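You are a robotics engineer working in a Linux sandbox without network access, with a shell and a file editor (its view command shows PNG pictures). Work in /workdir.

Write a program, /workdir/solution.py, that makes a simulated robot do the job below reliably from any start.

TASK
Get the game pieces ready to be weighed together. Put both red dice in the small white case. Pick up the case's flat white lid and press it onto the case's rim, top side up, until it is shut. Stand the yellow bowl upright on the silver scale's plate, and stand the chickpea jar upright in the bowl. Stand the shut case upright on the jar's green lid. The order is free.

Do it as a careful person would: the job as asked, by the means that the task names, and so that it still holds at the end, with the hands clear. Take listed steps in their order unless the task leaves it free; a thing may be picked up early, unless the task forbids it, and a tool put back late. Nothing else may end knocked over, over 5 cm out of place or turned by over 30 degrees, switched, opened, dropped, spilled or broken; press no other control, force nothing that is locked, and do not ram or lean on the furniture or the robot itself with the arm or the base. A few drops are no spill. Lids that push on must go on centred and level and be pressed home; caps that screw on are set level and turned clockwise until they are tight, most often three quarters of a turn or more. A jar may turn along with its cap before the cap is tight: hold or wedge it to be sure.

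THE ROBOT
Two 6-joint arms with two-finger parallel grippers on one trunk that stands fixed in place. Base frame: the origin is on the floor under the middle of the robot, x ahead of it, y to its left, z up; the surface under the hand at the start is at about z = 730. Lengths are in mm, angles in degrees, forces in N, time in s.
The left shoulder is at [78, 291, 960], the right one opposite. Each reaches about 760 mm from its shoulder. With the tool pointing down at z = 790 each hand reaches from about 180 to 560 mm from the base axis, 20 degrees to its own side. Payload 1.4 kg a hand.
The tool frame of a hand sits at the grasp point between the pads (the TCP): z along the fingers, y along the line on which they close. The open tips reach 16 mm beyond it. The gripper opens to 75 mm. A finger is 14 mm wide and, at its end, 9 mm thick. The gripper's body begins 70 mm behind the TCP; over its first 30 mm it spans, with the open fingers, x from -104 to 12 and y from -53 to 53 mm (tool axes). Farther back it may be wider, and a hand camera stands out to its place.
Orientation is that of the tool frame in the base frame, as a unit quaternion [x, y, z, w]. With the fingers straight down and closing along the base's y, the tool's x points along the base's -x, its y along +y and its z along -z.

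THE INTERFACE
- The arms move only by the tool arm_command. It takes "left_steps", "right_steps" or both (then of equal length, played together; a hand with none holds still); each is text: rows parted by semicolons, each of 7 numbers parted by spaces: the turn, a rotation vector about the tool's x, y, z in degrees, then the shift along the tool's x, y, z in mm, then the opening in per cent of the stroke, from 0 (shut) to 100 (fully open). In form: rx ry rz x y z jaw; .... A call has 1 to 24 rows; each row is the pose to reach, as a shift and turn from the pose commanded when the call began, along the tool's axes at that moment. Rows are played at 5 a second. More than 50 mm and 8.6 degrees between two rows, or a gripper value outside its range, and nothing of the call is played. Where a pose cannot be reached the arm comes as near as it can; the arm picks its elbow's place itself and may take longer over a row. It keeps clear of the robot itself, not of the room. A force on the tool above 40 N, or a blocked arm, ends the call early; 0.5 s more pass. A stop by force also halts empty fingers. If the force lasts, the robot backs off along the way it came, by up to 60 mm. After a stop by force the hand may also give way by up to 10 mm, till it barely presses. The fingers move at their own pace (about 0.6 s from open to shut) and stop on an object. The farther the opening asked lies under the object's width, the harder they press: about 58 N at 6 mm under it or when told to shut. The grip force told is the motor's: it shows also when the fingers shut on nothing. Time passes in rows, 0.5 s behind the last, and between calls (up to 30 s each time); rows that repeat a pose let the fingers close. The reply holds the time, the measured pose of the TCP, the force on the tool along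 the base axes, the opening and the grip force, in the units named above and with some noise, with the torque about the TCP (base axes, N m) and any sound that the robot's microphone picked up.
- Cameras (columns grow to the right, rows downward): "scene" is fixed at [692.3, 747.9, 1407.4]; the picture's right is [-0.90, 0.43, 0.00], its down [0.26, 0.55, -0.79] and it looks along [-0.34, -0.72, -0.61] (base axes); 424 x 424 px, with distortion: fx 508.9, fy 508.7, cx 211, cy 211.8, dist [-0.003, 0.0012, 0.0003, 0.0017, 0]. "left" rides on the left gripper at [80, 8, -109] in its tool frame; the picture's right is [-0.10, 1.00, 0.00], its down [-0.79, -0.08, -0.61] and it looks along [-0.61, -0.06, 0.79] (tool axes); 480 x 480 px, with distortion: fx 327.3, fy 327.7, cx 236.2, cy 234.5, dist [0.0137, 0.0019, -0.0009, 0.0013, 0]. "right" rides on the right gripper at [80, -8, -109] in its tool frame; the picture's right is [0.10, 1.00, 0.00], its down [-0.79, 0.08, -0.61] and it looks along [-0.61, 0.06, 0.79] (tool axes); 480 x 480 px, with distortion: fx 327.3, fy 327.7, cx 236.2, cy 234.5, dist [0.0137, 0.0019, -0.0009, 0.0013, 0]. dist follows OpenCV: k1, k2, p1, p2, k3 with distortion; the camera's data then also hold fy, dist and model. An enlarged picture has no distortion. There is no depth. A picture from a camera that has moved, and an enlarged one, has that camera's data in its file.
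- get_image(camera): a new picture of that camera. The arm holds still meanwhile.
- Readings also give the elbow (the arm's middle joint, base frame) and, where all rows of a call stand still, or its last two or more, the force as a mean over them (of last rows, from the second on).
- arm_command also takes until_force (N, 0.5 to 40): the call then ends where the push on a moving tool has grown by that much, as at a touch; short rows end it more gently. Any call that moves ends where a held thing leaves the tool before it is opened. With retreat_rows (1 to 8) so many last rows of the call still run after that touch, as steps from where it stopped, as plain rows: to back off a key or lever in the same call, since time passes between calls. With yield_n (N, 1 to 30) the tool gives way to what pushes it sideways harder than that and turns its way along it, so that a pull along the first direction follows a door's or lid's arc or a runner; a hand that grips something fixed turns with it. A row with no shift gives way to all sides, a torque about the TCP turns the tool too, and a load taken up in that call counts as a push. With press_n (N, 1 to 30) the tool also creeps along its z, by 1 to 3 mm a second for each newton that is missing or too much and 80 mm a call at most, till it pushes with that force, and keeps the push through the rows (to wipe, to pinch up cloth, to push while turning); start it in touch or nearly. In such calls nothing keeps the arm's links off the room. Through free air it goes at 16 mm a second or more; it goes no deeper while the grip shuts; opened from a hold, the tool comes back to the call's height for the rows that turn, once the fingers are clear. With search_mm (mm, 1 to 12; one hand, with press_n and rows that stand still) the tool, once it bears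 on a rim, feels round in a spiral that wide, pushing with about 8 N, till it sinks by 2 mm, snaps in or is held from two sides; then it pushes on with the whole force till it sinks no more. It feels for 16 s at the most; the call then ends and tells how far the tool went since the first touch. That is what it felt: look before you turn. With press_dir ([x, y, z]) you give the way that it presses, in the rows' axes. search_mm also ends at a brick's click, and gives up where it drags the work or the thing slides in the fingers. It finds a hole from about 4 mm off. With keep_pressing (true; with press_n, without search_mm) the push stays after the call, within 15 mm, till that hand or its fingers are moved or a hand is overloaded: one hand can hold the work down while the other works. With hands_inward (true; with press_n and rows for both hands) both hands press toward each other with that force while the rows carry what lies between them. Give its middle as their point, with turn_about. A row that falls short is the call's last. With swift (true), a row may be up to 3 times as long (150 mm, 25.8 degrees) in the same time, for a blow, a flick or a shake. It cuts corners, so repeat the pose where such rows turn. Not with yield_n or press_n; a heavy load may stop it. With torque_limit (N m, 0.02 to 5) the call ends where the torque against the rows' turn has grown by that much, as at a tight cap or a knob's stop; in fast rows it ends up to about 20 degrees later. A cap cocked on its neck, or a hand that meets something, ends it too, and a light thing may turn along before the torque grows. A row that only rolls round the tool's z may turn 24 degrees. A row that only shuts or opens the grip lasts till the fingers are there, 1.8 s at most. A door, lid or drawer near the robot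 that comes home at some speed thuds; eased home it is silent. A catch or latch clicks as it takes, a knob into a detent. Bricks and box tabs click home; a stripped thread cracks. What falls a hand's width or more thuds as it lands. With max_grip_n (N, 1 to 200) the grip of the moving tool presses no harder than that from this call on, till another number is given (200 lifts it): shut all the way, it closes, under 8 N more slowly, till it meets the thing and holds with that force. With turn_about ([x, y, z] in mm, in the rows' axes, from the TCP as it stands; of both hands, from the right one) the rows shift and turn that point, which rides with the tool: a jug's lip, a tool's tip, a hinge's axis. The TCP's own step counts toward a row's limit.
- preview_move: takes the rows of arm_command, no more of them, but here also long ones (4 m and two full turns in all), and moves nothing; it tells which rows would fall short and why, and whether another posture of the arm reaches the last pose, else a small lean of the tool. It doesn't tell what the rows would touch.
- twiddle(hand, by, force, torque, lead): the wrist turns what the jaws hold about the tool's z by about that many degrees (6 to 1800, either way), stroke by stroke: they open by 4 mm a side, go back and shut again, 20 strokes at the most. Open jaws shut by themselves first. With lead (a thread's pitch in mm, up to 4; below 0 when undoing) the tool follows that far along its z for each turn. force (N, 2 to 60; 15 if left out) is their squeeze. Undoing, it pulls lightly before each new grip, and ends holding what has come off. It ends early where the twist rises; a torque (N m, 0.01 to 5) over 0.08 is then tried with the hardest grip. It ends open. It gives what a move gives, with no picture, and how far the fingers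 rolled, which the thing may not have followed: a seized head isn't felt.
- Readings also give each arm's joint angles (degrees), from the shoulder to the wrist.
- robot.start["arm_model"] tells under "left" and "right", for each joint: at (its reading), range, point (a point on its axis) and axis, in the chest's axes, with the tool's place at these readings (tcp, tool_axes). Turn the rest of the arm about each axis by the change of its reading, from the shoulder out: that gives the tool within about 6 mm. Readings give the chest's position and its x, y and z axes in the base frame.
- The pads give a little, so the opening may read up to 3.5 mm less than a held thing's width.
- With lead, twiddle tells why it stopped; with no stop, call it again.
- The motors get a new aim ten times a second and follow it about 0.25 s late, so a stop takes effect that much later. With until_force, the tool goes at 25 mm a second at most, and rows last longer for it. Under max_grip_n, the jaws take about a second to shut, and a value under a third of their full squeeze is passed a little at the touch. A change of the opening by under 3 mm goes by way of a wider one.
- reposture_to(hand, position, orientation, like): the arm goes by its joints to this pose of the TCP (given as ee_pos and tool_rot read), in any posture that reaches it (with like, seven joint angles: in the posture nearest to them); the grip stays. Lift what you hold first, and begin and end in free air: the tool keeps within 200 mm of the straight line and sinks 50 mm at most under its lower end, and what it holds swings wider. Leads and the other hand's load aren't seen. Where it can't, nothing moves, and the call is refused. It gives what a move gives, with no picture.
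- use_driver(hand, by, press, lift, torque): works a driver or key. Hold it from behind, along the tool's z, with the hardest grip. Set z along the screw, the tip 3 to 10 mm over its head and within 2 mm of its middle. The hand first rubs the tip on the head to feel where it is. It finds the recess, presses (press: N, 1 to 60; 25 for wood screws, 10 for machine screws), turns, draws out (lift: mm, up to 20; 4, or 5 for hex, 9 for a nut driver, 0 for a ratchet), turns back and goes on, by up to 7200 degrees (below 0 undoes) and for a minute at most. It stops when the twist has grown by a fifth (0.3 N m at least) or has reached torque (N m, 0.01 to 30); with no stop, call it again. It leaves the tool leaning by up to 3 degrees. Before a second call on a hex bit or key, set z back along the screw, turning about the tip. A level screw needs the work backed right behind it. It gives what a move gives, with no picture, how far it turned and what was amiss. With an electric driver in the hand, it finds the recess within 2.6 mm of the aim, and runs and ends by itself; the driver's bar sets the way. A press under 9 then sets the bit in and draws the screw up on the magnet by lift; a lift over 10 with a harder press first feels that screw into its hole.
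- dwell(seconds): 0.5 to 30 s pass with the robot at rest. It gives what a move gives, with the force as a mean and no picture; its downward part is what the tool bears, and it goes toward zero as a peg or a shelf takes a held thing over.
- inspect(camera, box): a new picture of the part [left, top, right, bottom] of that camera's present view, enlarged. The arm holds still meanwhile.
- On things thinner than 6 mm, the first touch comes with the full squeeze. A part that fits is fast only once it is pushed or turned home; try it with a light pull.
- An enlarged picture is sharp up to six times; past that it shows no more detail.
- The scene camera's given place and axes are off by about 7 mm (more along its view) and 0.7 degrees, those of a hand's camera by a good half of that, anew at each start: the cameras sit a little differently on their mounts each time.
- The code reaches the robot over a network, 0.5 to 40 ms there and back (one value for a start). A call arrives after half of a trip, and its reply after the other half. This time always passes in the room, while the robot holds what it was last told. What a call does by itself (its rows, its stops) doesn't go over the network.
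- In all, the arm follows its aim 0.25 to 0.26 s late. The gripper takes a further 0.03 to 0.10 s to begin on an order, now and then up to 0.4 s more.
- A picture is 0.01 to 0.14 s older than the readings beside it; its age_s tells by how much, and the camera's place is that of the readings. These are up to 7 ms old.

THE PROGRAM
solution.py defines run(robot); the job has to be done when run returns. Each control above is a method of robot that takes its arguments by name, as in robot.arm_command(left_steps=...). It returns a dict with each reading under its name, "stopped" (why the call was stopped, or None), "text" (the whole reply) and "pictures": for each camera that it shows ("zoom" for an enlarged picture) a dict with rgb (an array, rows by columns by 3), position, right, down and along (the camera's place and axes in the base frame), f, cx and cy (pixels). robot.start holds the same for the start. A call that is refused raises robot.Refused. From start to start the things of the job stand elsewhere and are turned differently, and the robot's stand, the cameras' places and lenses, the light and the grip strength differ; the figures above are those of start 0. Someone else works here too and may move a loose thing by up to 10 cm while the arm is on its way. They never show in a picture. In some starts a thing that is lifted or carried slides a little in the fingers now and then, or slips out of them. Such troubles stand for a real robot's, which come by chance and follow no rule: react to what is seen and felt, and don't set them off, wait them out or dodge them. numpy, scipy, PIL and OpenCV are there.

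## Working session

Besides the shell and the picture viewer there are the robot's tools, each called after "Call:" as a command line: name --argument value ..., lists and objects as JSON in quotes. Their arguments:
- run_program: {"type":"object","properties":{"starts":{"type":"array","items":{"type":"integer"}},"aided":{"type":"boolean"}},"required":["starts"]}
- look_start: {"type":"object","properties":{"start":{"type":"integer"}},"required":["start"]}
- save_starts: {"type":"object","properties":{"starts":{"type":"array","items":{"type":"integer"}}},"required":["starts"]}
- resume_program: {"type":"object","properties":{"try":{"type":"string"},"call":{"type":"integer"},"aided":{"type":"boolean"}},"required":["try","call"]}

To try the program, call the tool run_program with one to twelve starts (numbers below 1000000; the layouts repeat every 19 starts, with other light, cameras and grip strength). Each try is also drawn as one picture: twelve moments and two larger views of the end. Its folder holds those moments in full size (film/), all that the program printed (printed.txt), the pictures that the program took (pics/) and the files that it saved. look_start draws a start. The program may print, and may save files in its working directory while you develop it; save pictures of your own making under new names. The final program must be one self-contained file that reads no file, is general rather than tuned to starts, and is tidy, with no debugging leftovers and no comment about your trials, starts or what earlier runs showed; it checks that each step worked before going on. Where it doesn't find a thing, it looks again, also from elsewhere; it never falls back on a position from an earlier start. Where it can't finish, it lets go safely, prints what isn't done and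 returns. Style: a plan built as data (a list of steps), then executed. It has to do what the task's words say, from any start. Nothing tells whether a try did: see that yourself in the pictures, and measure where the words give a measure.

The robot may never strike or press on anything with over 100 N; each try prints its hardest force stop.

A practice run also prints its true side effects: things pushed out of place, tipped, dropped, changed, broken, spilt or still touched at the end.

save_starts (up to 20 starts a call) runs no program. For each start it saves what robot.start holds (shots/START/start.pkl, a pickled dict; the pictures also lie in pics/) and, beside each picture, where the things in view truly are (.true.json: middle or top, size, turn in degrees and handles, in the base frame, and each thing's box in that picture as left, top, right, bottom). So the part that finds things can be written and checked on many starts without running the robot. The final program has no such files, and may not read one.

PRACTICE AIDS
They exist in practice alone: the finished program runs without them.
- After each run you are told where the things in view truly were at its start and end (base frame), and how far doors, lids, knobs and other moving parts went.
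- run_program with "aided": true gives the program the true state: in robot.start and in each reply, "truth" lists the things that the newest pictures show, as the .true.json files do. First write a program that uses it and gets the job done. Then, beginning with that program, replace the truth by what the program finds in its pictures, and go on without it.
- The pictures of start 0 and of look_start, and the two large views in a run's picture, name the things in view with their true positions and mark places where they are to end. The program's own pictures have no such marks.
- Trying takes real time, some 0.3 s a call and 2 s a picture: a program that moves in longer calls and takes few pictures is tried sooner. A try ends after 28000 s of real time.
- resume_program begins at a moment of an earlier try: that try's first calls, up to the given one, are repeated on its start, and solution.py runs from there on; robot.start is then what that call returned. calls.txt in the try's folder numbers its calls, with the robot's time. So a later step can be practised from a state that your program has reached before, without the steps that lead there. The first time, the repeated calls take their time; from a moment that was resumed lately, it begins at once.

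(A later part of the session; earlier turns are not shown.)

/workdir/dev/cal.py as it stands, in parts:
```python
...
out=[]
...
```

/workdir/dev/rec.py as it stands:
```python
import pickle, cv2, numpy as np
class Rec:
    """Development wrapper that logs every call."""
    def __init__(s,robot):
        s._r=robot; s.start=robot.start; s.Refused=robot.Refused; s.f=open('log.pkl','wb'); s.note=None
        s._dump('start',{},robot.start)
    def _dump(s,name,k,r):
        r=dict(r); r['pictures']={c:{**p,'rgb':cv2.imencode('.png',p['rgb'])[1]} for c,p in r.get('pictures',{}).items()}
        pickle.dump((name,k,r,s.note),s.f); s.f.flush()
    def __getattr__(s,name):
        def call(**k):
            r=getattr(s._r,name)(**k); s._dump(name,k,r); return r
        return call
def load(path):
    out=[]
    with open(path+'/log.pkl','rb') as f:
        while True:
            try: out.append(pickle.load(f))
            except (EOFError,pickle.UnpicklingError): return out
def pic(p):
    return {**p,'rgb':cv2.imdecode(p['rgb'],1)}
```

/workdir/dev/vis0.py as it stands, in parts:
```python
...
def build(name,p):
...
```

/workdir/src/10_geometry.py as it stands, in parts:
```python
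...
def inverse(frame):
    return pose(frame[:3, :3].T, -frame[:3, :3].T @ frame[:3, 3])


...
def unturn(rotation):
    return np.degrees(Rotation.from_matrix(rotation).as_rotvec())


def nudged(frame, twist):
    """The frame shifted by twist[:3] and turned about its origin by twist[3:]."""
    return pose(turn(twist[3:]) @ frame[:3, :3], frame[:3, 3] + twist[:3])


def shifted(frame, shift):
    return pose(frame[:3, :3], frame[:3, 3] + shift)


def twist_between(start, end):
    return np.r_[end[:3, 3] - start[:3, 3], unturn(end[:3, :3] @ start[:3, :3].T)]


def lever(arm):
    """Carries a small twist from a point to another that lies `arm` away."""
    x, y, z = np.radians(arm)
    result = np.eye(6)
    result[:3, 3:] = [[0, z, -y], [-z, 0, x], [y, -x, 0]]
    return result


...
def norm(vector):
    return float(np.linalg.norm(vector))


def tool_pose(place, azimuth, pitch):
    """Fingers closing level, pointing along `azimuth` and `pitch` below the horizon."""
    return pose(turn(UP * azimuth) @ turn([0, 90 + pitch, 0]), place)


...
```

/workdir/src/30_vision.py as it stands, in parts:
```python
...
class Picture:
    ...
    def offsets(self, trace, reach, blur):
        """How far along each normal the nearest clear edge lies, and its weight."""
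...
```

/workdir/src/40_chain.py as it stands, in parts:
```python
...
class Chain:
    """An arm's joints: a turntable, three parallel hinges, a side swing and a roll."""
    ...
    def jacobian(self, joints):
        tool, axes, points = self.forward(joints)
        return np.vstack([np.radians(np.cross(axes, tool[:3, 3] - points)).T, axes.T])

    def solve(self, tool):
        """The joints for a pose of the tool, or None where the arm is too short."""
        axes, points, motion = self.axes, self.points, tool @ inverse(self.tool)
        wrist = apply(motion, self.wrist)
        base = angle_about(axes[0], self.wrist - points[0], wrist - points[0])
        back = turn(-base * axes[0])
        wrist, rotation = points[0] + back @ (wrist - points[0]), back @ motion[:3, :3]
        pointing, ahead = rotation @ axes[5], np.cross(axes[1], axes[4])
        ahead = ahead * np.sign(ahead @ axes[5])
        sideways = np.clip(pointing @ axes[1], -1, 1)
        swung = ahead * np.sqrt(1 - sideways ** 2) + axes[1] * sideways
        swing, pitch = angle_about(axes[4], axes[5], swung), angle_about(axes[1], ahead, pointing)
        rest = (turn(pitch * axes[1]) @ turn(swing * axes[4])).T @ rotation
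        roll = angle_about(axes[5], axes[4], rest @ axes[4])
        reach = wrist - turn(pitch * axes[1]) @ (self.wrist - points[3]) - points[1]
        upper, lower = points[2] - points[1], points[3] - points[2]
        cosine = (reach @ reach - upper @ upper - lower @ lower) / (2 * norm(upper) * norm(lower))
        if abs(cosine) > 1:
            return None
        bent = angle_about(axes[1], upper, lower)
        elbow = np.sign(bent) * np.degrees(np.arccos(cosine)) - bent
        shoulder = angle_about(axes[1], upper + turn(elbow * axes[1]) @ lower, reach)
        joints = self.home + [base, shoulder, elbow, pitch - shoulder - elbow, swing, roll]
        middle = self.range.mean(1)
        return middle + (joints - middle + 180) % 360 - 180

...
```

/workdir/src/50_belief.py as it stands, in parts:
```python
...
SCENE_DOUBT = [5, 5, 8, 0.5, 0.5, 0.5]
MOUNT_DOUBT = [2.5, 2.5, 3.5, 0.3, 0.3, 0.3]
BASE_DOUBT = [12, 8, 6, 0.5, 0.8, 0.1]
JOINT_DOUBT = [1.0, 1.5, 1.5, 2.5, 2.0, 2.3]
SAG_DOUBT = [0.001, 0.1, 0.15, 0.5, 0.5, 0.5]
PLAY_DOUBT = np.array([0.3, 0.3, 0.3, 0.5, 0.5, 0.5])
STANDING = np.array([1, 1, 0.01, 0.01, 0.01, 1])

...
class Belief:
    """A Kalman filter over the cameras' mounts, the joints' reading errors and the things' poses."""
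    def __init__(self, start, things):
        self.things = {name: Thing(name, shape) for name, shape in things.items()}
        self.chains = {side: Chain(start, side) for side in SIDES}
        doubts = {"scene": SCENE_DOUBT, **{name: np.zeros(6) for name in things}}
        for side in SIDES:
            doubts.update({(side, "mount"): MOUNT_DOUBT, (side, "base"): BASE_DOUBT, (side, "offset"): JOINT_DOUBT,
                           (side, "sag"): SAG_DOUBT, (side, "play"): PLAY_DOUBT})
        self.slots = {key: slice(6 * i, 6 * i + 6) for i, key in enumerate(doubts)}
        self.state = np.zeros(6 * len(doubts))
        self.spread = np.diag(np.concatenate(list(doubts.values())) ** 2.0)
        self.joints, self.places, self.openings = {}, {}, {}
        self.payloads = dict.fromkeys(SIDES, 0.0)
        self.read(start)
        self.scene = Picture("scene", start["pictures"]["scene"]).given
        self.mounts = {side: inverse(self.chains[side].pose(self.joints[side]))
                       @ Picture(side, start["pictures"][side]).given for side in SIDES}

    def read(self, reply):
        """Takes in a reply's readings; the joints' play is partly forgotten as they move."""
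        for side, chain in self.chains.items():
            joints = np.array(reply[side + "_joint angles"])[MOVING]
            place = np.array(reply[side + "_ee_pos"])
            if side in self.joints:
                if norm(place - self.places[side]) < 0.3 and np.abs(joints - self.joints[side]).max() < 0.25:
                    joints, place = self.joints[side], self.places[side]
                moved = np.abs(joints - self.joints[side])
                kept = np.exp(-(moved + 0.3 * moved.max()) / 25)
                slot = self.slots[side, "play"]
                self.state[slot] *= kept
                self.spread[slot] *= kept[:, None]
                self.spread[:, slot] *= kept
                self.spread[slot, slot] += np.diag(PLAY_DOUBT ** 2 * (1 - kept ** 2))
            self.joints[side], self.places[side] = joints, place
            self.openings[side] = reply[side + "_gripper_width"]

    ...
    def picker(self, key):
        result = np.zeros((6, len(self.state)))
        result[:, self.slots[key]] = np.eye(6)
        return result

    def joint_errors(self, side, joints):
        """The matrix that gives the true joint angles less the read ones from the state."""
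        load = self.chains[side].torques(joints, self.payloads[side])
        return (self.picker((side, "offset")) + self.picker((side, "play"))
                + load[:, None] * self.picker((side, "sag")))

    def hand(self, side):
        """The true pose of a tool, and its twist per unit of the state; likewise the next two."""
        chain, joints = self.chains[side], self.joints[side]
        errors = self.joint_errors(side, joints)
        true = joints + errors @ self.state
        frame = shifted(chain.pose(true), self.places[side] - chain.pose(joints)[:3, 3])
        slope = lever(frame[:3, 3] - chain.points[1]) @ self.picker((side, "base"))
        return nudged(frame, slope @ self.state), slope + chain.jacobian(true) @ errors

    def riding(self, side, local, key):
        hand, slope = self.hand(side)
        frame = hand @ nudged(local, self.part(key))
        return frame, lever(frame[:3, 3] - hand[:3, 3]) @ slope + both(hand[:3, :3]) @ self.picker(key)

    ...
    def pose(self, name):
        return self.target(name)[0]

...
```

View /workdir/start0/pics/000_scene.png

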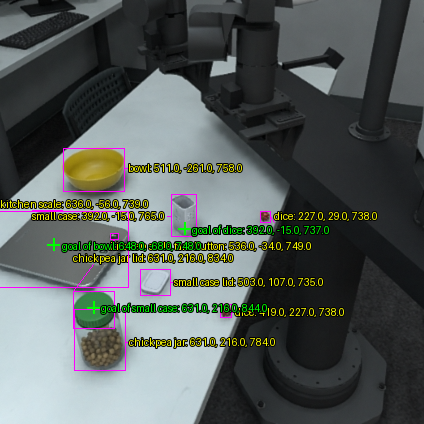

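```bash
cd /workdir; head -40 runs/006_start0/printed.txt | cut -c1-150; python3 - <<'E'
import sys;sys.path.insert(0,'dev')
from rec import load
L=load('runs/005_start0')
for n,k,r,_ in L[1:]:
    if n=='arm_command':print(k,r['text']);break
for n,k,r,_ in L[1:]:
    if n=='get_image':print(k,r.keys(),r['text']);break
E
```

```text
q0 [22.82 40.96 76.36 62.68 90.   22.83]
-1.5 [-1.32 -0.46 -0.56 -1.58 -1.   -1.23] [12.3  3.   4.3] [-0.1, -0.6, -1.8]
-1 [-1.12 -0.76 -0.36 -1.68 -1.   -1.13] [12.2  1.7  5.7] [4.9, -0.7, 0.9]
-0.5 [-0.72 -0.76  0.04 -1.18 -0.7  -0.83] [6.9 1.  4. ] [-2.0, 1.8, -0.4]
0 [-0.22 -0.46  0.14 -0.38 -0.3  -0.33] [1.9 0.  2.4] [-1.5, 0.4, 1.0]
0.25 [-0.02 -0.26  0.14 -0.08 -0.1  -0.33] [0.1 0.3 0.9] [0.0, 0.0, 2.6]
0.5 [ 0.18 -0.16  0.74  0.02  0.1  -0.13] [-3.5  0.3 -1.4] [1.1, 0.2, 1.0]
0.75 [ 0.48 -0.06  0.94  0.32  0.3   0.47] [-6.6 -0.2 -3. ] [0.9, 0.5, 1.5]
1 [0.78 0.34 1.24 0.72 0.5  0.87] [-10.9   0.2  -6. ] [-1.7, 0.2, 0.7]
1.25 [0.88 0.84 1.34 1.02 0.6  0.97] [-14.    0.5  -9.7] [-0.3, 0.9, 0.3]
1.5 [1.28 1.14 1.34 1.22 1.4  1.37] [-15.    0.2 -11.3] [0.2, 1.8, 0.7]
1.25 [1.28 1.24 1.24 1.22 1.3  1.37] [-14.5   0.1 -11.5] [-1.5, 1.2, 0.3]
1 [1.18 1.24 1.24 1.02 1.2  0.87] [-13.9   0.2 -11.5] [2.8, -1.1, 0.2]
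0.75 [0.98 1.24 0.84 1.02 0.9  0.77] [-11.9   0.5 -10.4] [-2.9, 0.4, -1.4]
0.5 [0.88 1.24 0.74 0.62 0.8  0.67] [ -9.4  -0.4 -10. ] [-0.7, -1.1, -1.5]
0.25 [0.58 1.14 0.54 0.42 0.7  0.47] [-7.2  1.  -9.4] [0.3, -0.1, -1.5]
0 [ 0.08  0.44  0.64 -0.18  0.3   0.17] [-2.9  1.4 -5.4] [3.3, -1.4, -1.8]
-0.25 [-0.02  0.34  0.14  0.02  0.2   0.17] [-1.   0.9 -2.7] [0.1, -0.5, -1.9]
-0.5 [-0.42  0.24  0.04 -0.28 -0.2  -0.23] [ 1.7  2.3 -1.6] [-0.1, -0.3, -2.3]
q0 [21.95 53.77 58.61  7.61 89.96 -0.02]
-1.5 [-0.85 -0.77 -0.81 -1.31 -0.46 -1.08] [ 9.4  6.6 19.1] [-3.1, 0.4, -1.3]
-1 [-0.75 -0.87 -0.41 -1.81 -0.66 -1.08] [ 9.3  4.7 19.1] [4.5, -1.4, 1.0]
-0.5 [-0.55 -0.87  0.19 -1.11 -0.66 -0.78] [ 4.4  3.5 11.7] [4.6, -1.0, 0.9]
0 [-0.05 -0.77  0.09 -0.11 -0.06 -0.08] [0.5 0.  8.3] [-2.1, 1.5, 0.9]
0.25 [ 0.15 -0.67  0.19  0.39 -0.06 -0.08] [-2.  -1.5  4.2] [-2.5, 1.5, 0.7]
0.5 [ 0.45 -0.27  0.49  0.29  0.34  0.52] [-3.9 -3.1 -1.7] [-1.2, 1.5, 1.3]
0.75 [ 0.65 -0.07  1.49  0.39  0.64  0.72] [ -8.1  -3.8 -11. ] [-11.9, 4.8, -0.5]
1 [ 1.05 -0.07  1.59  0.29  0.94  0.82] [ -9.7  -6.4 -12.4] [-0.8, 0.8, 1.5]
1.25 [1.35 0.33 1.49 1.09 1.54 1.12] [-12.9  -7.5 -18.6] [-7.7, 3.3, -0.7]
1.5 [1.35 0.33 1.69 1.29 1.44 1.32] [-14.2  -8.2 -20.1] [0.0, 0.8, 1.5]
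1.25 [1.35 0.33 1.69 1.29 1.44 1.32] [-14.1  -7.2 -20.1] [-3.0, 1.6, 0.4]
1 [1.05 0.33 1.29 1.19 1.14 1.12] [-11.8  -6.2 -16.9] [3.0, -2.5, 1.1]
0.75 [1.05 0.33 1.09 0.99 1.14 1.12] [-10.4  -6.1 -15.6] [-4.0, 0.9, 0.1]
0.5 [0.75 0.33 0.69 0.69 0.64 0.82] [ -7.4  -4.7 -12.1] [-7.4, 2.1, -0.9]
0.25 [0.55 0.43 0.29 0.59 0.74 0.52] [-4.7 -3.5 -8.5] [-8.6, 3.6, -1.3]
0 [ 0.15  0.33 -0.61  0.39  0.14  0.12] [-0.2 -1.7 -0.3] [7.9, -2.7, -0.1]
-0.25 [-0.05  0.33 -0.71  0.19 -0.06  0.12] [1.7 0.2 0.5] [0.7, -0.4, -0.1]
-0.5 [-0.25  0.33 -0.71  0.09 -0.06 -0.18] [2.6 1.6 1.3] [0.5, -0.8, -1.1]
above 42.5 [420.8, 129.6, 779.8] [-0.1, -0.7, 1.6] None | 
770.0 43.5 [421.5, 129.4, 774.3] [0.5, -0.6, 1.1] None | 
{'left_steps': '-0.363 -1.260 -3.752 4.646 36.262 -2.799 100.000;-0.726 -2.521 -7.504 9.292 72.524 -5.598 100.000;-1.089 -3.781 -11.256 13.938 108.786 -8.398 100.000;-1.452 -5.041 -15.008 18.583 145.048 -11.197 100.000;-1.815 -6.301 -18.760 23.229 181.310 -13.996 100.000;-2.178 -7.562 -22.512 27.875 217.573 -16.795 100.000;-2.540 -8.822 -26.264 32.521 253.835 -19.595 100.000;-2.903 -10.082 -30.016 37.167 290.097 -22.394 100.000;-2.903 -10.082 -30.016 37.167 290.097 -22.394 100.000'} time: 3.2
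left_ee_pos: [256.4, 436.6, 1017.0]
left_tool_rot: [-0.258, 0.962, 0.026, 0.08]
left_ft_force: [-2.7, -2.9, -2.8]
left_torque: [0.01, 0.0, 0.04]
left_gripper_width: 75.1
left_gripper_force: 0.0
left_joint angles: [-34.2, -5.8, 0.0, 100.8, 75.5, 89.8, -4.1]
left_elbow: [52.9, 296.0, 1223.4]
right_ee_pos: [306.9, -127.9, 999.1]
right_tool_rot: [-0.001, 1.0, 0.004, 0.0]
right_ft_force: [0.7, -0.9, 0.2]
right_torque: [0.03, 0.02, 0.01]
right_gripper_width: 75.0
right_gripper_force: 0.1
right_joint angles: [30.4, 14.5, 0.0, 83.9, 81.4, 89.5, 30.3]
right_elbow: [135.6, -255.6, 1218.2]
left joints allow a turn about the tool's z of: [120.0, -130.0]
chest position: [0.0, -0.1, 959.9]
chest axes: [[1.0, 0.0, 0.0], [0.0, 1.0, 0.0], [0.0, 0.0, 1.0]]
{'camera': 'scene'} dict_keys(['stopped', 'text', 'taken', 'truth', 'pictures']) taken
```

```bash
cd /workdir; python3 - <<'E'
p='src/50_belief.py';s=open(p).read()
s=s.replace('''MOUNT_DOUBT = [2.5, 2.5, 3.5, 0.3, 0.3, 0.3]
BASE_DOUBT = [12, 8, 6, 0.5, 0.8, 0.1]
JOINT_DOUBT = [1.0, 1.5, 1.5, 2.5, 2.0, 2.3]
SAG_DOUBT = [0.001, 0.1, 0.15, 0.5, 0.5, 0.5]''','''MOUNT_DOUBT = [3, 3, 3.5, 0.3, 0.3, 0.3]
BASE_DOUBT = [3.5, 3.5, 3.5, 0.3, 0.6, 0.1]
JOINT_DOUBT = [0.6, 0.8, 0.8, 2.5, 1.7, 2.4]
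SAG_DOUBT = [0.001, 0.07, 0.1, 0.4, 0.4, 0.4]''')
s=s.replace('''        self.joints, self.places, self.openings = {}, {}, {}
''','''        self.footings = {side: self.footing(side) for side in SIDES}
        self.joints, self.readings, self.openings = {}, {}, {}
''')
s=s.replace('''            place = np.array(reply[side + "_ee_pos"])
            if side in self.joints:
                if norm(place - self.places[side]) < 0.3 and np.abs(joints - self.joints[side]).max() < 0.25:
                    joints, place = self.joints[side], self.places[side]
''','''            reading = pose(Rotation.from_quat(reply[side + "_tool_rot"]).as_matrix(), reply[side + "_ee_pos"])
            if side in self.joints:
                if np.abs(twist_between(reading, self.readings[side])).max() < 0.25:
                    joints, reading = self.joints[side], self.readings[side]
''')
s=s.replace("self.joints[side], self.places[side] = joints, place","self.joints[side], self.readings[side] = joints, reading")
a=s.index('    def hand(self, side):');b=s.index('    def riding(')
s=s[:a]+'''    def footing(self, side):
        """The twist of a whole arm per unit of the state.

        The readings are taken to be about right in the middle of the table, whatever the joints' offsets.
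        """
        chain = self.chains[side]
        slope = chain.jacobian(chain.solve(tool_pose(TABLE_MIDDLE * [1, SIDES[side], 1], 0, 90)))
        slope[3:] = 0
        return self.picker((side, "base")) - slope @ self.picker((side, "offset"))

    def hand_at(self, side, reading, joints):
        """The true pose of a tool at some reading, and its twist per unit of the state."""
        chain, errors = self.chains[side], self.joint_errors(side, joints)
        true = joints + errors @ self.state
        frame = nudged(reading, twist_between(chain.pose(joints), chain.pose(true)))
        slope = lever(frame[:3, 3] - TABLE_MIDDLE * [1, SIDES[side], 1]) @ self.footings[side]
        return nudged(frame, slope @ self.state), slope + chain.jacobian(true) @ errors

    def hand(self, side):
        return self.hand_at(side, self.readings[side], self.joints[side])

    def reading_for(self, side, frame):
        """What the motors read when the tool is truly at this pose."""
        reading = frame
        for _ in range(3):
            joints = self.chains[side].solve(reading, stretch=True)
            reading = nudged(reading, twist_between(self.hand_at(side, reading, joints)[0], frame))
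        return reading

'''+s[b:]
s=s.replace("STANDING = ","TABLE_MIDDLE = np.array([400, 240, TABLE + 60])\nSTANDING = ")
s=s.replace("self.mounts = {side: inverse(self.chains[side].pose(self.joints[side]))\n                       @ Picture(side, start[\"pictures\"][side]).given for side in SIDES}","self.mounts = {side: inverse(self.readings[side]) @ Picture(side, start[\"pictures\"][side]).given\n                       for side in SIDES}")
open(p,'w').write(s)
p='src/40_chain.py';s=open(p).read()
s=s.replace('''    def solve(self, tool):
        """The joints for a pose of the tool, or None where the arm is too short."""''','''    def solve(self, tool, stretch=False):
        """The joints for a pose of the tool; where the arm is too short, None or its full stretch."""''')
s=s.replace("if abs(cosine) > 1:","if abs(cosine) > 1 and not stretch:").replace("np.arccos(cosine)","np.arccos(np.clip(cosine, -1, 1))")
open(p,'w').write(s)
E
cat > dev/build.py <<'E'
import glob,sys
# usage: build.py [extra.py]  -> dev build with logging; build.py final -> plain
src='\n\n'.join(open(f).read().strip('\n')+'\n' for f in sorted(glob.glob('/workdir/src/*.py')))
if sys.argv[1:]!=['final']:
    src+='\n\n'+open('/workdir/dev/rec.py').read()+'\nnp.set_printoptions(precision=2,suppress=True,linewidth=170)\n'
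    for f in sys.argv[1:]: src+='\n'+open(f).read()
    src+='\n_run=run\ndef run(robot): _run(Rec(robot))\n'
open('/workdir/solution.py','w').write(src)
E
cat > dev/x_settle.py <<'E'
class XArm:
    def __init__(s,robot,B,side):
        s.robot,s.B,s.side=robot,B,side;s.chain=B.chains[side];s.aim=B.readings[side];s.jaw=0
        s.sync(s.aim)
    def sync(s,a):
        s.B.read(s.robot.reposture_to(hand=s.side,position=list(a[:3,3]),orientation=list(Rotation.from_matrix(a[:3,:3]).as_quat())));s.aim=a
    def play(s,aims,**o):
        for i in range(0,len(aims),24):
            ch=aims[i:i+24];rel=[inverse(s.aim)@a for a in ch]
            t=';'.join(' '.join('%.3f'%x for x in [*unturn(r[:3,:3]),*r[:3,3],s.jaw]) for r in rel)
            s.robot.note=ch[-1]
            s.B.read(s.robot.arm_command(**{s.side+'_steps':t},**o));s.aim=ch[-1]
    def line(s,a,b,step):
        w=twist_between(a,b);n=int(max(1,np.ceil(norm(w[:3])/step),np.ceil(norm(w[3:])/8)))
        return [nudged(a,w*k/n) for k in range(1,n+1)]
    def go(s,b,step=40,hold=1): s.play(s.line(s.aim,b,step)+[b]*hold)
    def err(s,g): return twist_between(g,s.B.readings[s.side])
def run(robot):
    B=Belief(robot.start,{});A=XArm(robot,B,'left');rng=np.random.default_rng(0);ch=A.chain
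    band=np.array([.25,.7,.45,.4,.3,.3])
    def f(e):return '(%5.1f %5.1f %5.1f|%.1f)'%(*e[:3],norm(e[3:]))
    for base in (tool_pose([420,130,870],0,85),tool_pose([500,80,880],-25,65),tool_pose([680,50,920],-22,30)):
        A.go(base);print('base',base[:3,3])
        for mode in 'ACDE':
          for t in range(3):
            g=nudged(base,rng.uniform(-1,1,6)*[15,15,10,3,3,3]);out=[];qg=ch.solve(g)
            if mode=='A':
                A.go(g,10)
                for k in range(5):
                    e=A.err(g);out.append(f(e));A.go(nudged(A.aim,-e*.8))
            if mode=='C':
                c=g
                for k in range(4):
                    A.play(A.line(A.aim,shifted(c,[0,6,20]),20)+[shifted(c,[0,6,20])]+A.line(shifted(c,[0,6,20]),c,4)+[c])
                    e=A.err(g);out.append(f(e));c=nudged(c,-e)
            if mode in 'DE':
                c=g;A.go(g,10)
                for k in range(4):
                    q=ch.solve(c);sg=np.array([1,1,-1,1,1,1])
                    amps=[1.6,-1.6,1.4,-1.3,1.2,-1.1,1,-.9,.8,-.7,.6,-.5,.4,-.3,.2,0] if mode=='D' else np.repeat([1.5,-1.3,1.1,-.95,.8,-.65,.5,-.3,0],2)
                    A.play([ch.pose(q+a*band*sg) for a in amps])
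                    e=A.err(g);out.append(f(e));c=nudged(c,-e)
            print(mode,' '.join(out))
E
python3 dev/build.py dev/x_settle.py; cd dev; python3 cal.py 2 v | tail -19
```

```text
r [41.  3. 96. 72. 89. -2.] [ 0.28 -0.52 -1.42 -3.82 -0.48  1.01] jar:+0.77/12 scale:+0.82/14 die 1:-0.35/14 die 2:-0.18/14 case:+0.76/4 lid:-0.29/4
right case:+0.74/7 lid:+0.90/22
r [56. 23. 74. 74. 97. 39.] [ 0.49  0.41 -1.42 -4.53 -0.55  1.07] jar:+0.86/5 scale:+0.79/11 die 1:-0.17/11 die 2:-0.50/11 case:+0.66/18 lid:-0.55/18
right lid:+0.63/12
r [22. 27. 90. 47. 99. 32.] [-0.16  0.11 -1.18 -4.44 -0.83  0.94] scale:+0.84/2
r [ 32.  -9. 102.  76.  85. -22.] [-0.15  0.13 -1.38 -4.66 -0.84  0.96] jar:+0.57/5 scale:+0.64/4 die 1:-0.41/4 die 2:-0.33/4 case:+0.56/4 lid:+0.66/8
r [ 43.  45.  56.  69.  87. -15.] [-0.08  1.34 -1.41 -5.78 -0.45  1.22] jar:+0.76/3 die 2:+0.94/3 lid:+0.82/6
r [ 18.   6. 108.  45.  90.  -2.] [-0.03  0.65 -1.06 -5.46 -0.69  0.99] jar:+0.82/5 scale:+0.63/8 lid:+0.81/2
r [ -9.  16. 109.  40.  89.  -4.] [ 0.16  0.52 -1.02 -5.47 -0.93  1.  ] bowl:+0.77/2
r [ 28.   0. 114.  52.  72. -52.] [-0.27  0.53 -0.89 -5.49 -0.65  0.79] jar:-0.54/2 scale:+0.56/1 die 2:-0.45/1 case:+0.59/3 lid:+0.81/3
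r [ 32.  10. 106.  45.  78. -29.] [-0.28  0.63 -0.71 -5.73 -0.83  0.77] jar:+0.59/1 scale:-0.53/1 die 2:-0.52/1 case:+0.64/2 lid:+0.79/2
r [  2.  24.  65.  76.  70. -53.] [-0.52  0.75 -0.97 -5.33 -0.82  0.71] jar:-0.54/2 scale:+0.86/1 die 1:+0.57/0 case:+0.66/5 lid:+0.74/5
r [ 25.  -1. 103.  67.  78. -49.] [-0.29  0.56 -0.96 -5.41 -0.89  0.6 ] jar:-0.52/5 scale:-0.47/5 die 1:-0.54/5 die 2:-0.53/5 case:+0.58/2 lid:+0.74/1
r [ 52.  20.  98.  39. 104.  29.] [-0.21  1.06 -1.1  -5.61 -0.98  0.84] jar:+0.72/2 scale:+0.79/1 lid:+0.81/2
r [ 22.  41.  59.  65. 106.  48.] [-0.25  1.03 -1.13 -5.34 -0.97  0.8 ] 
r [ -5. -33. 162.   1.  96.   5.] [-0.12  0.56 -1.09 -4.87 -1.32  1.23] bowl:+0.89/3
2 left off [-0.4   0.    0.15  0.35 -0.23  0.25] sag [ 0.   -0.04  0.06  0.14 -0.03  0.  ] mount [-0.42  0.93 -2.7  -0.01  0.13  0.05] base [-1.74  0.94  1.12  0.12 -0.39  0.01]
2 right off [-0.16  0.39 -0.82 -5.05 -1.    0.92] sag [ 0.    0.05 -0.06  0.02  0.06 -0.  ] mount [ 5.09  3.62 -0.93  0.08  0.32 -0.08] base [-0.85  0.61  2.18  0.1  -0.6  -0.  ]
18.701210975646973
```

Call:
run_program --starts '[0]'

```text
start 0: the program ran to its end; ended at 454 s after 184 calls; force stops 0; side effects: none; picture: runs/007_start0/film.png
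truly, at the start (base frame, mm): dice middle [227.0, 29.0, 738.0], turned -3.0 degrees; small case middle [392.0, -15.0, 765.0], turned 104.0 degrees; dice middle [419.0, 227.0, 738.0], turned 85.0 degrees; bowl middle [511.0, -261.0, 758.0], turned -19.0 degrees; kitchen scale pan top [648.0, -68.0, 748.0], turned -135.0 degrees; chickpea jar middle [631.0, 216.0, 784.0], turned -16.0 degrees; chickpea jar lid middle [631.0, 216.0, 834.0], turned -16.0 degrees; small case lid middle [503.0, 107.0, 735.0], turned -135.0 degrees; kitchen scale tare button middle [536.0, -34.0, 749.0], slid to -0.0 (shut 0.0, open 2.0); kitchen scale middle [636.0, -56.0, 739.0], turned -135.0 degrees
truly, at the end (base frame, mm): dice middle [227.0, 29.0, 738.0], turned -3.0 degrees; small case middle [392.0, -15.0, 765.0], turned 104.0 degrees; dice middle [419.0, 227.0, 738.0], turned 85.0 degrees; bowl middle [511.0, -261.0, 758.0], turned -19.0 degrees; kitchen scale pan top [648.0, -68.0, 748.0], turned -135.0 degrees; chickpea jar middle [631.0, 216.0, 784.0], turned -16.0 degrees; chickpea jar lid middle [631.0, 216.0, 834.0], turned -16.0 degrees; kitchen scale middle [636.0, -56.0, 739.0], turned -135.0 degrees; kitchen scale tare button middle [536.0, -34.0, 749.0], slid to -0.0 (shut 0.0, open 2.0); small case lid middle [503.0, 107.0, 735.0], turned -135.0 degrees
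truly, parts that move: kitchen scale tare button slides from 0 (shut) to 2 (open) mm: -0 at the start, -0 to -0 on the way, -0 at the end
.5|0.7) ( -0.8  -0.2  -3.2|0.4) ( -2.0   1.8  -2.4|0.8) ( -0.6   1.2  -0.9|0.4) (  0.5   0.4   0.1|0.3)
A ( -0.6   2.3   3.0|0.7) (  0.5  -0.5  -0.5|0.1) (  0.5  -0.5  -0.5|0.1) (  0.5  -0.5  -0.5|0.1) (  0.1  -0.0  -0.3|0.2)
A ( -0.1   0.9  -5.5|0.8) (  0.2   0.6  -4.1|0.5) ( -0.0  -0.4   1.6|0.5) (  0.2  -0.0   1.6|0.5) ( -1.3   0.4   0.9|0.2)
C (  2.2   1.4   7.4|0.7) (  0.6   0.9  -1.2|0.1) ( -1.2   0.7  -0.3|0.3) (  1.0  -0.3   0.7|0.4)
C (  1.4   1.7   4.5|0.6) (  0.7  -0.5   2.1|0.2) ( -1.7   0.3  -0.5|0.4) (  1.3  -1.0   1.3|0.5)
C (  2.6   0.3   7.0|0.8) ( -0.1   0.5  -0.0|0.3) (  0.3   0.6  -0.2|0.4) ( -1.3  -0.6   1.0|0.4)
D ( -0.5   1.0  -2.8|0.3) ( -0.2  -0.9   0.7|0.1) (  0.4  -0.4   0.9|0.3) ( -0.6   1.1  -0.6|0.4)
D ( -0.6   1.0  -0.8|0.3) (  0.1   0.3  -2.0|0.2) (  0.8  -0.5   1.4|0.4) ( -0.1   0.0  -0.6|0.1)
D ( -0.4   1.3  -4.4|0.3) ( -0.0  -0.1   2.0|0.3) ( -0.5  -0.4   0.6|0.5) (  1.1  -0.8   2.3|0.2)
E ( -0.6   0.2  -1.3|0.3) (  2.0   0.3   1.6|0.5) ( -1.0  -0.2  -1.0|0.3) (  0.9   0.1   0.4|0.2)
E (  0.2  -0.2  -1.7|0.2) ( -1.0   0.9  -1.0|0.4) ( -0.2  -0.1   0.5|0.2) ( -0.2   0.4   0.2|0.3)
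E ( -0.2   0.9  -4.2|0.3) (  0.3   1.2  -0.3|0.4) (  0.7  -1.3   2.1|0.4) ( -1.1   0.6   1.8|0.3)
base [680.  50. 920.]
A ( -2.3  -3.1  -4.0|0.8) (  0.5   0.2  -0.3|0.2) (  0.5   0.2  -0.3|0.2) (  0.6   0.5  -0.4|0.2) (  0.6   0.5  -0.4|0.2)
A (  0.7   3.2 -10.5|1.1) ( -0.2   0.9  -3.0|0.2) ( -0.4   0.0  -2.8|0.1) ( -0.6   0.1  -2.3|0.2) ( -0.2   0.1   1.3|0.1)
A ( -0.9  -0.5   4.3|0.5) ( -0.6  -1.1   2.6|0.2) (  1.0  -0.3   2.0|0.4) ( -0.2   0.1  -0.7|0.2) ( -0.2   0.1  -0.7|0.2)
C (  1.6   1.8  10.7|1.0) (  0.6   0.3  -0.0|0.2) ( -1.3   0.5  -4.5|0.3) (  1.9  -0.6   5.2|0.2)
C (  2.2   4.5   9.3|0.4) ( -0.5  -2.0  -0.7|0.6) ( -0.2  -1.1   2.2|0.4) ( -0.9  -0.7  -0.9|0.4)
C (  0.7   1.0  11.9|1.2) (  1.0   1.1  -5.7|0.9) ( -0.1   1.3  -3.2|0.4) (  0.2  -1.1   1.6|0.4)
D (  0.2   1.4  -0.3|0.2) ( -0.8  -1.6  -0.1|0.4) (  1.4   0.9  -0.7|0.2) ( -2.0  -1.0  -2.6|0.3)
D ( -0.7   0.6  -5.6|0.4) (  0.2   0.7   1.4|0.3) ( -0.2   0.2   1.0|0.3) (  1.0   0.1   2.9|0.4)
D (  0.2   1.2  -3.7|0.5) (  0.4   0.7  -0.5|0.3) ( -0.3  -0.6   2.2|0.2) ( -0.7  -0.8  -1.2|0.2)
E ( -1.5   0.0  -4.2|0.5) (  1.7   0.2   2.2|0.4) ( -0.8   0.8  -3.2|0.3) (  1.6   0.8   6.4|0.4)
E ( -0.2   1.6  -5.7|0.7) (  1.3  -0.3   6.3|0.7) ( -1.3  -0.1  -2.9|0.3) (  0.4   0.0   0.5|0.3)
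E (  1.8   2.0   1.6|0.2) ( -0.1  -0.9  -1.9|0.2) ( -2.3   0.9  -4.8|0.6) (  0.2  -0.5   0.6|0.2)
```

```bash
cd /workdir; sed -n 39,70p runs/006_start0/printed.txt | cut -c1-260; cd dev; python3 - <<'E'
from lib import *
L=load('/workdir/runs/007_start0');st=L[0][2];ch=Chain(st,'left');X=[];Y=[]
for n,k,r,note in L[2:]:
    if n!='arm_command':continue
    rd=pose(Rotation.from_quat(r['left_tool_rot']).as_matrix(),r['left_ee_pos']);q=ch.solve(rd);qc=ch.solve(note)
    J=ch.jacobian(q);w=np.r_[r['left_ft_force'],r['left_torque']]
    tau=np.degrees(J[:3].T@w[:3])/1000+J[3:].T@w[3:]
    X.append(qc-q);Y.append(tau)
X=np.array(X);Y=np.array(Y)
for j in range(6):print(j,np.polyfit(np.radians(X[:,j]),Y[:,j],1),np.corrcoef(X[:,j],Y[:,j])[0,1].round(2),X[:,j].mean().round(2),X[:,j].std().round(2),Y[:,j].std().round(2))
E
```

```text
above 42.5 [420.8, 129.6, 779.8] [-0.1, -0.7, 1.6] None | 
770.0 43.5 [421.5, 129.4, 774.3] [0.5, -0.6, 1.1] None | 
765.0 44.4 [421.6, 129.4, 770.4] [0.3, -0.3, 1.4] None | 
760.0 45.3 [421.6, 129.4, 764.7] [0.5, -0.2, 0.8] None | 
755.0 46.3 [422.4, 129.5, 759.4] [-0.5, -0.1, 1.3] None | 
750.0 47.2 [422.9, 129.5, 754.7] [0.0, 0.2, 1.7] None | 
745.0 48.1 [422.4, 129.7, 748.8] [0.1, -0.3, 1.8] None | 
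740.0 49.0 [422.9, 129.1, 746.3] [-0.3, 0.5, 2.9] None | 
735.0 50.0 [422.9, 129.0, 746.0] [-4.4, 1.9, 4.2] None | 
730.0 50.9 [422.9, 129.2, 745.9] [-5.6, 1.5, 6.4] None | 
725.0 51.8 [422.8, 129.1, 745.7] [-5.7, 2.9, 8.7] None | 
720.0 52.8 [422.7, 129.1, 745.5] [-3.9, 1.6, 11.5] None | 
715.0 53.7 [422.7, 128.7, 745.0] [-5.6, 2.9, 13.5] None | 
710.0 54.6 [422.7, 128.8, 744.7] [-5.2, 2.8, 15.6] None | 
705.0 55.6 [422.6, 128.2, 744.5] [-5.9, 3.3, 17.3] None | 
up 56.7 [416.8, 130.6, 767.9] [4.4, -0.6, -1.7] None | 
until 58.3 [419.7, 129.4, 763.0] [0.5, 0.4, -0.6] stopped in row 6 (left hand): the force on the tool changed by as much as was asked; the commanded pose now lies on the row's line, as far along as the tool got | 
stopped in row 6 (left hand): the force on the tool changed by as much as was asked; the commanded pose now lies on the row's line, as far along as the tool got
dwell 59.3 [418.9, 129.3, 763.0] [0.7, 0.7, -0.1] None | 
press 61.9 [423.1, 127.5, 745.3] [-5.7, 2.2, 12.5] None | 
dwell 62.9 [423.1, 127.5, 745.3] [-6.3, 2.9, 12.4] None | 
up40 64.0 [417.2, 129.8, 749.0] [8.0, -3.0, -3.0] None | 
sync 64.8 [417.1, 131.8, 794.4] [4.2, -1.1, -2.3] None | 
0 [-48.93   0.05] -0.51 0.1 0.18 0.3
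1 [-17.08   0.01] -0.27 0.05 0.54 0.6
2 [-52.9   -0.04] -0.46 -0.08 0.48 0.97
3 [11.94  0.05] 0.11 -0.0 0.38 0.72
4 [ 2. -0.] 0.11 0.07 0.31 0.1
5 [-6.38 -0.01] -0.48 0.04 0.21 0.05
```

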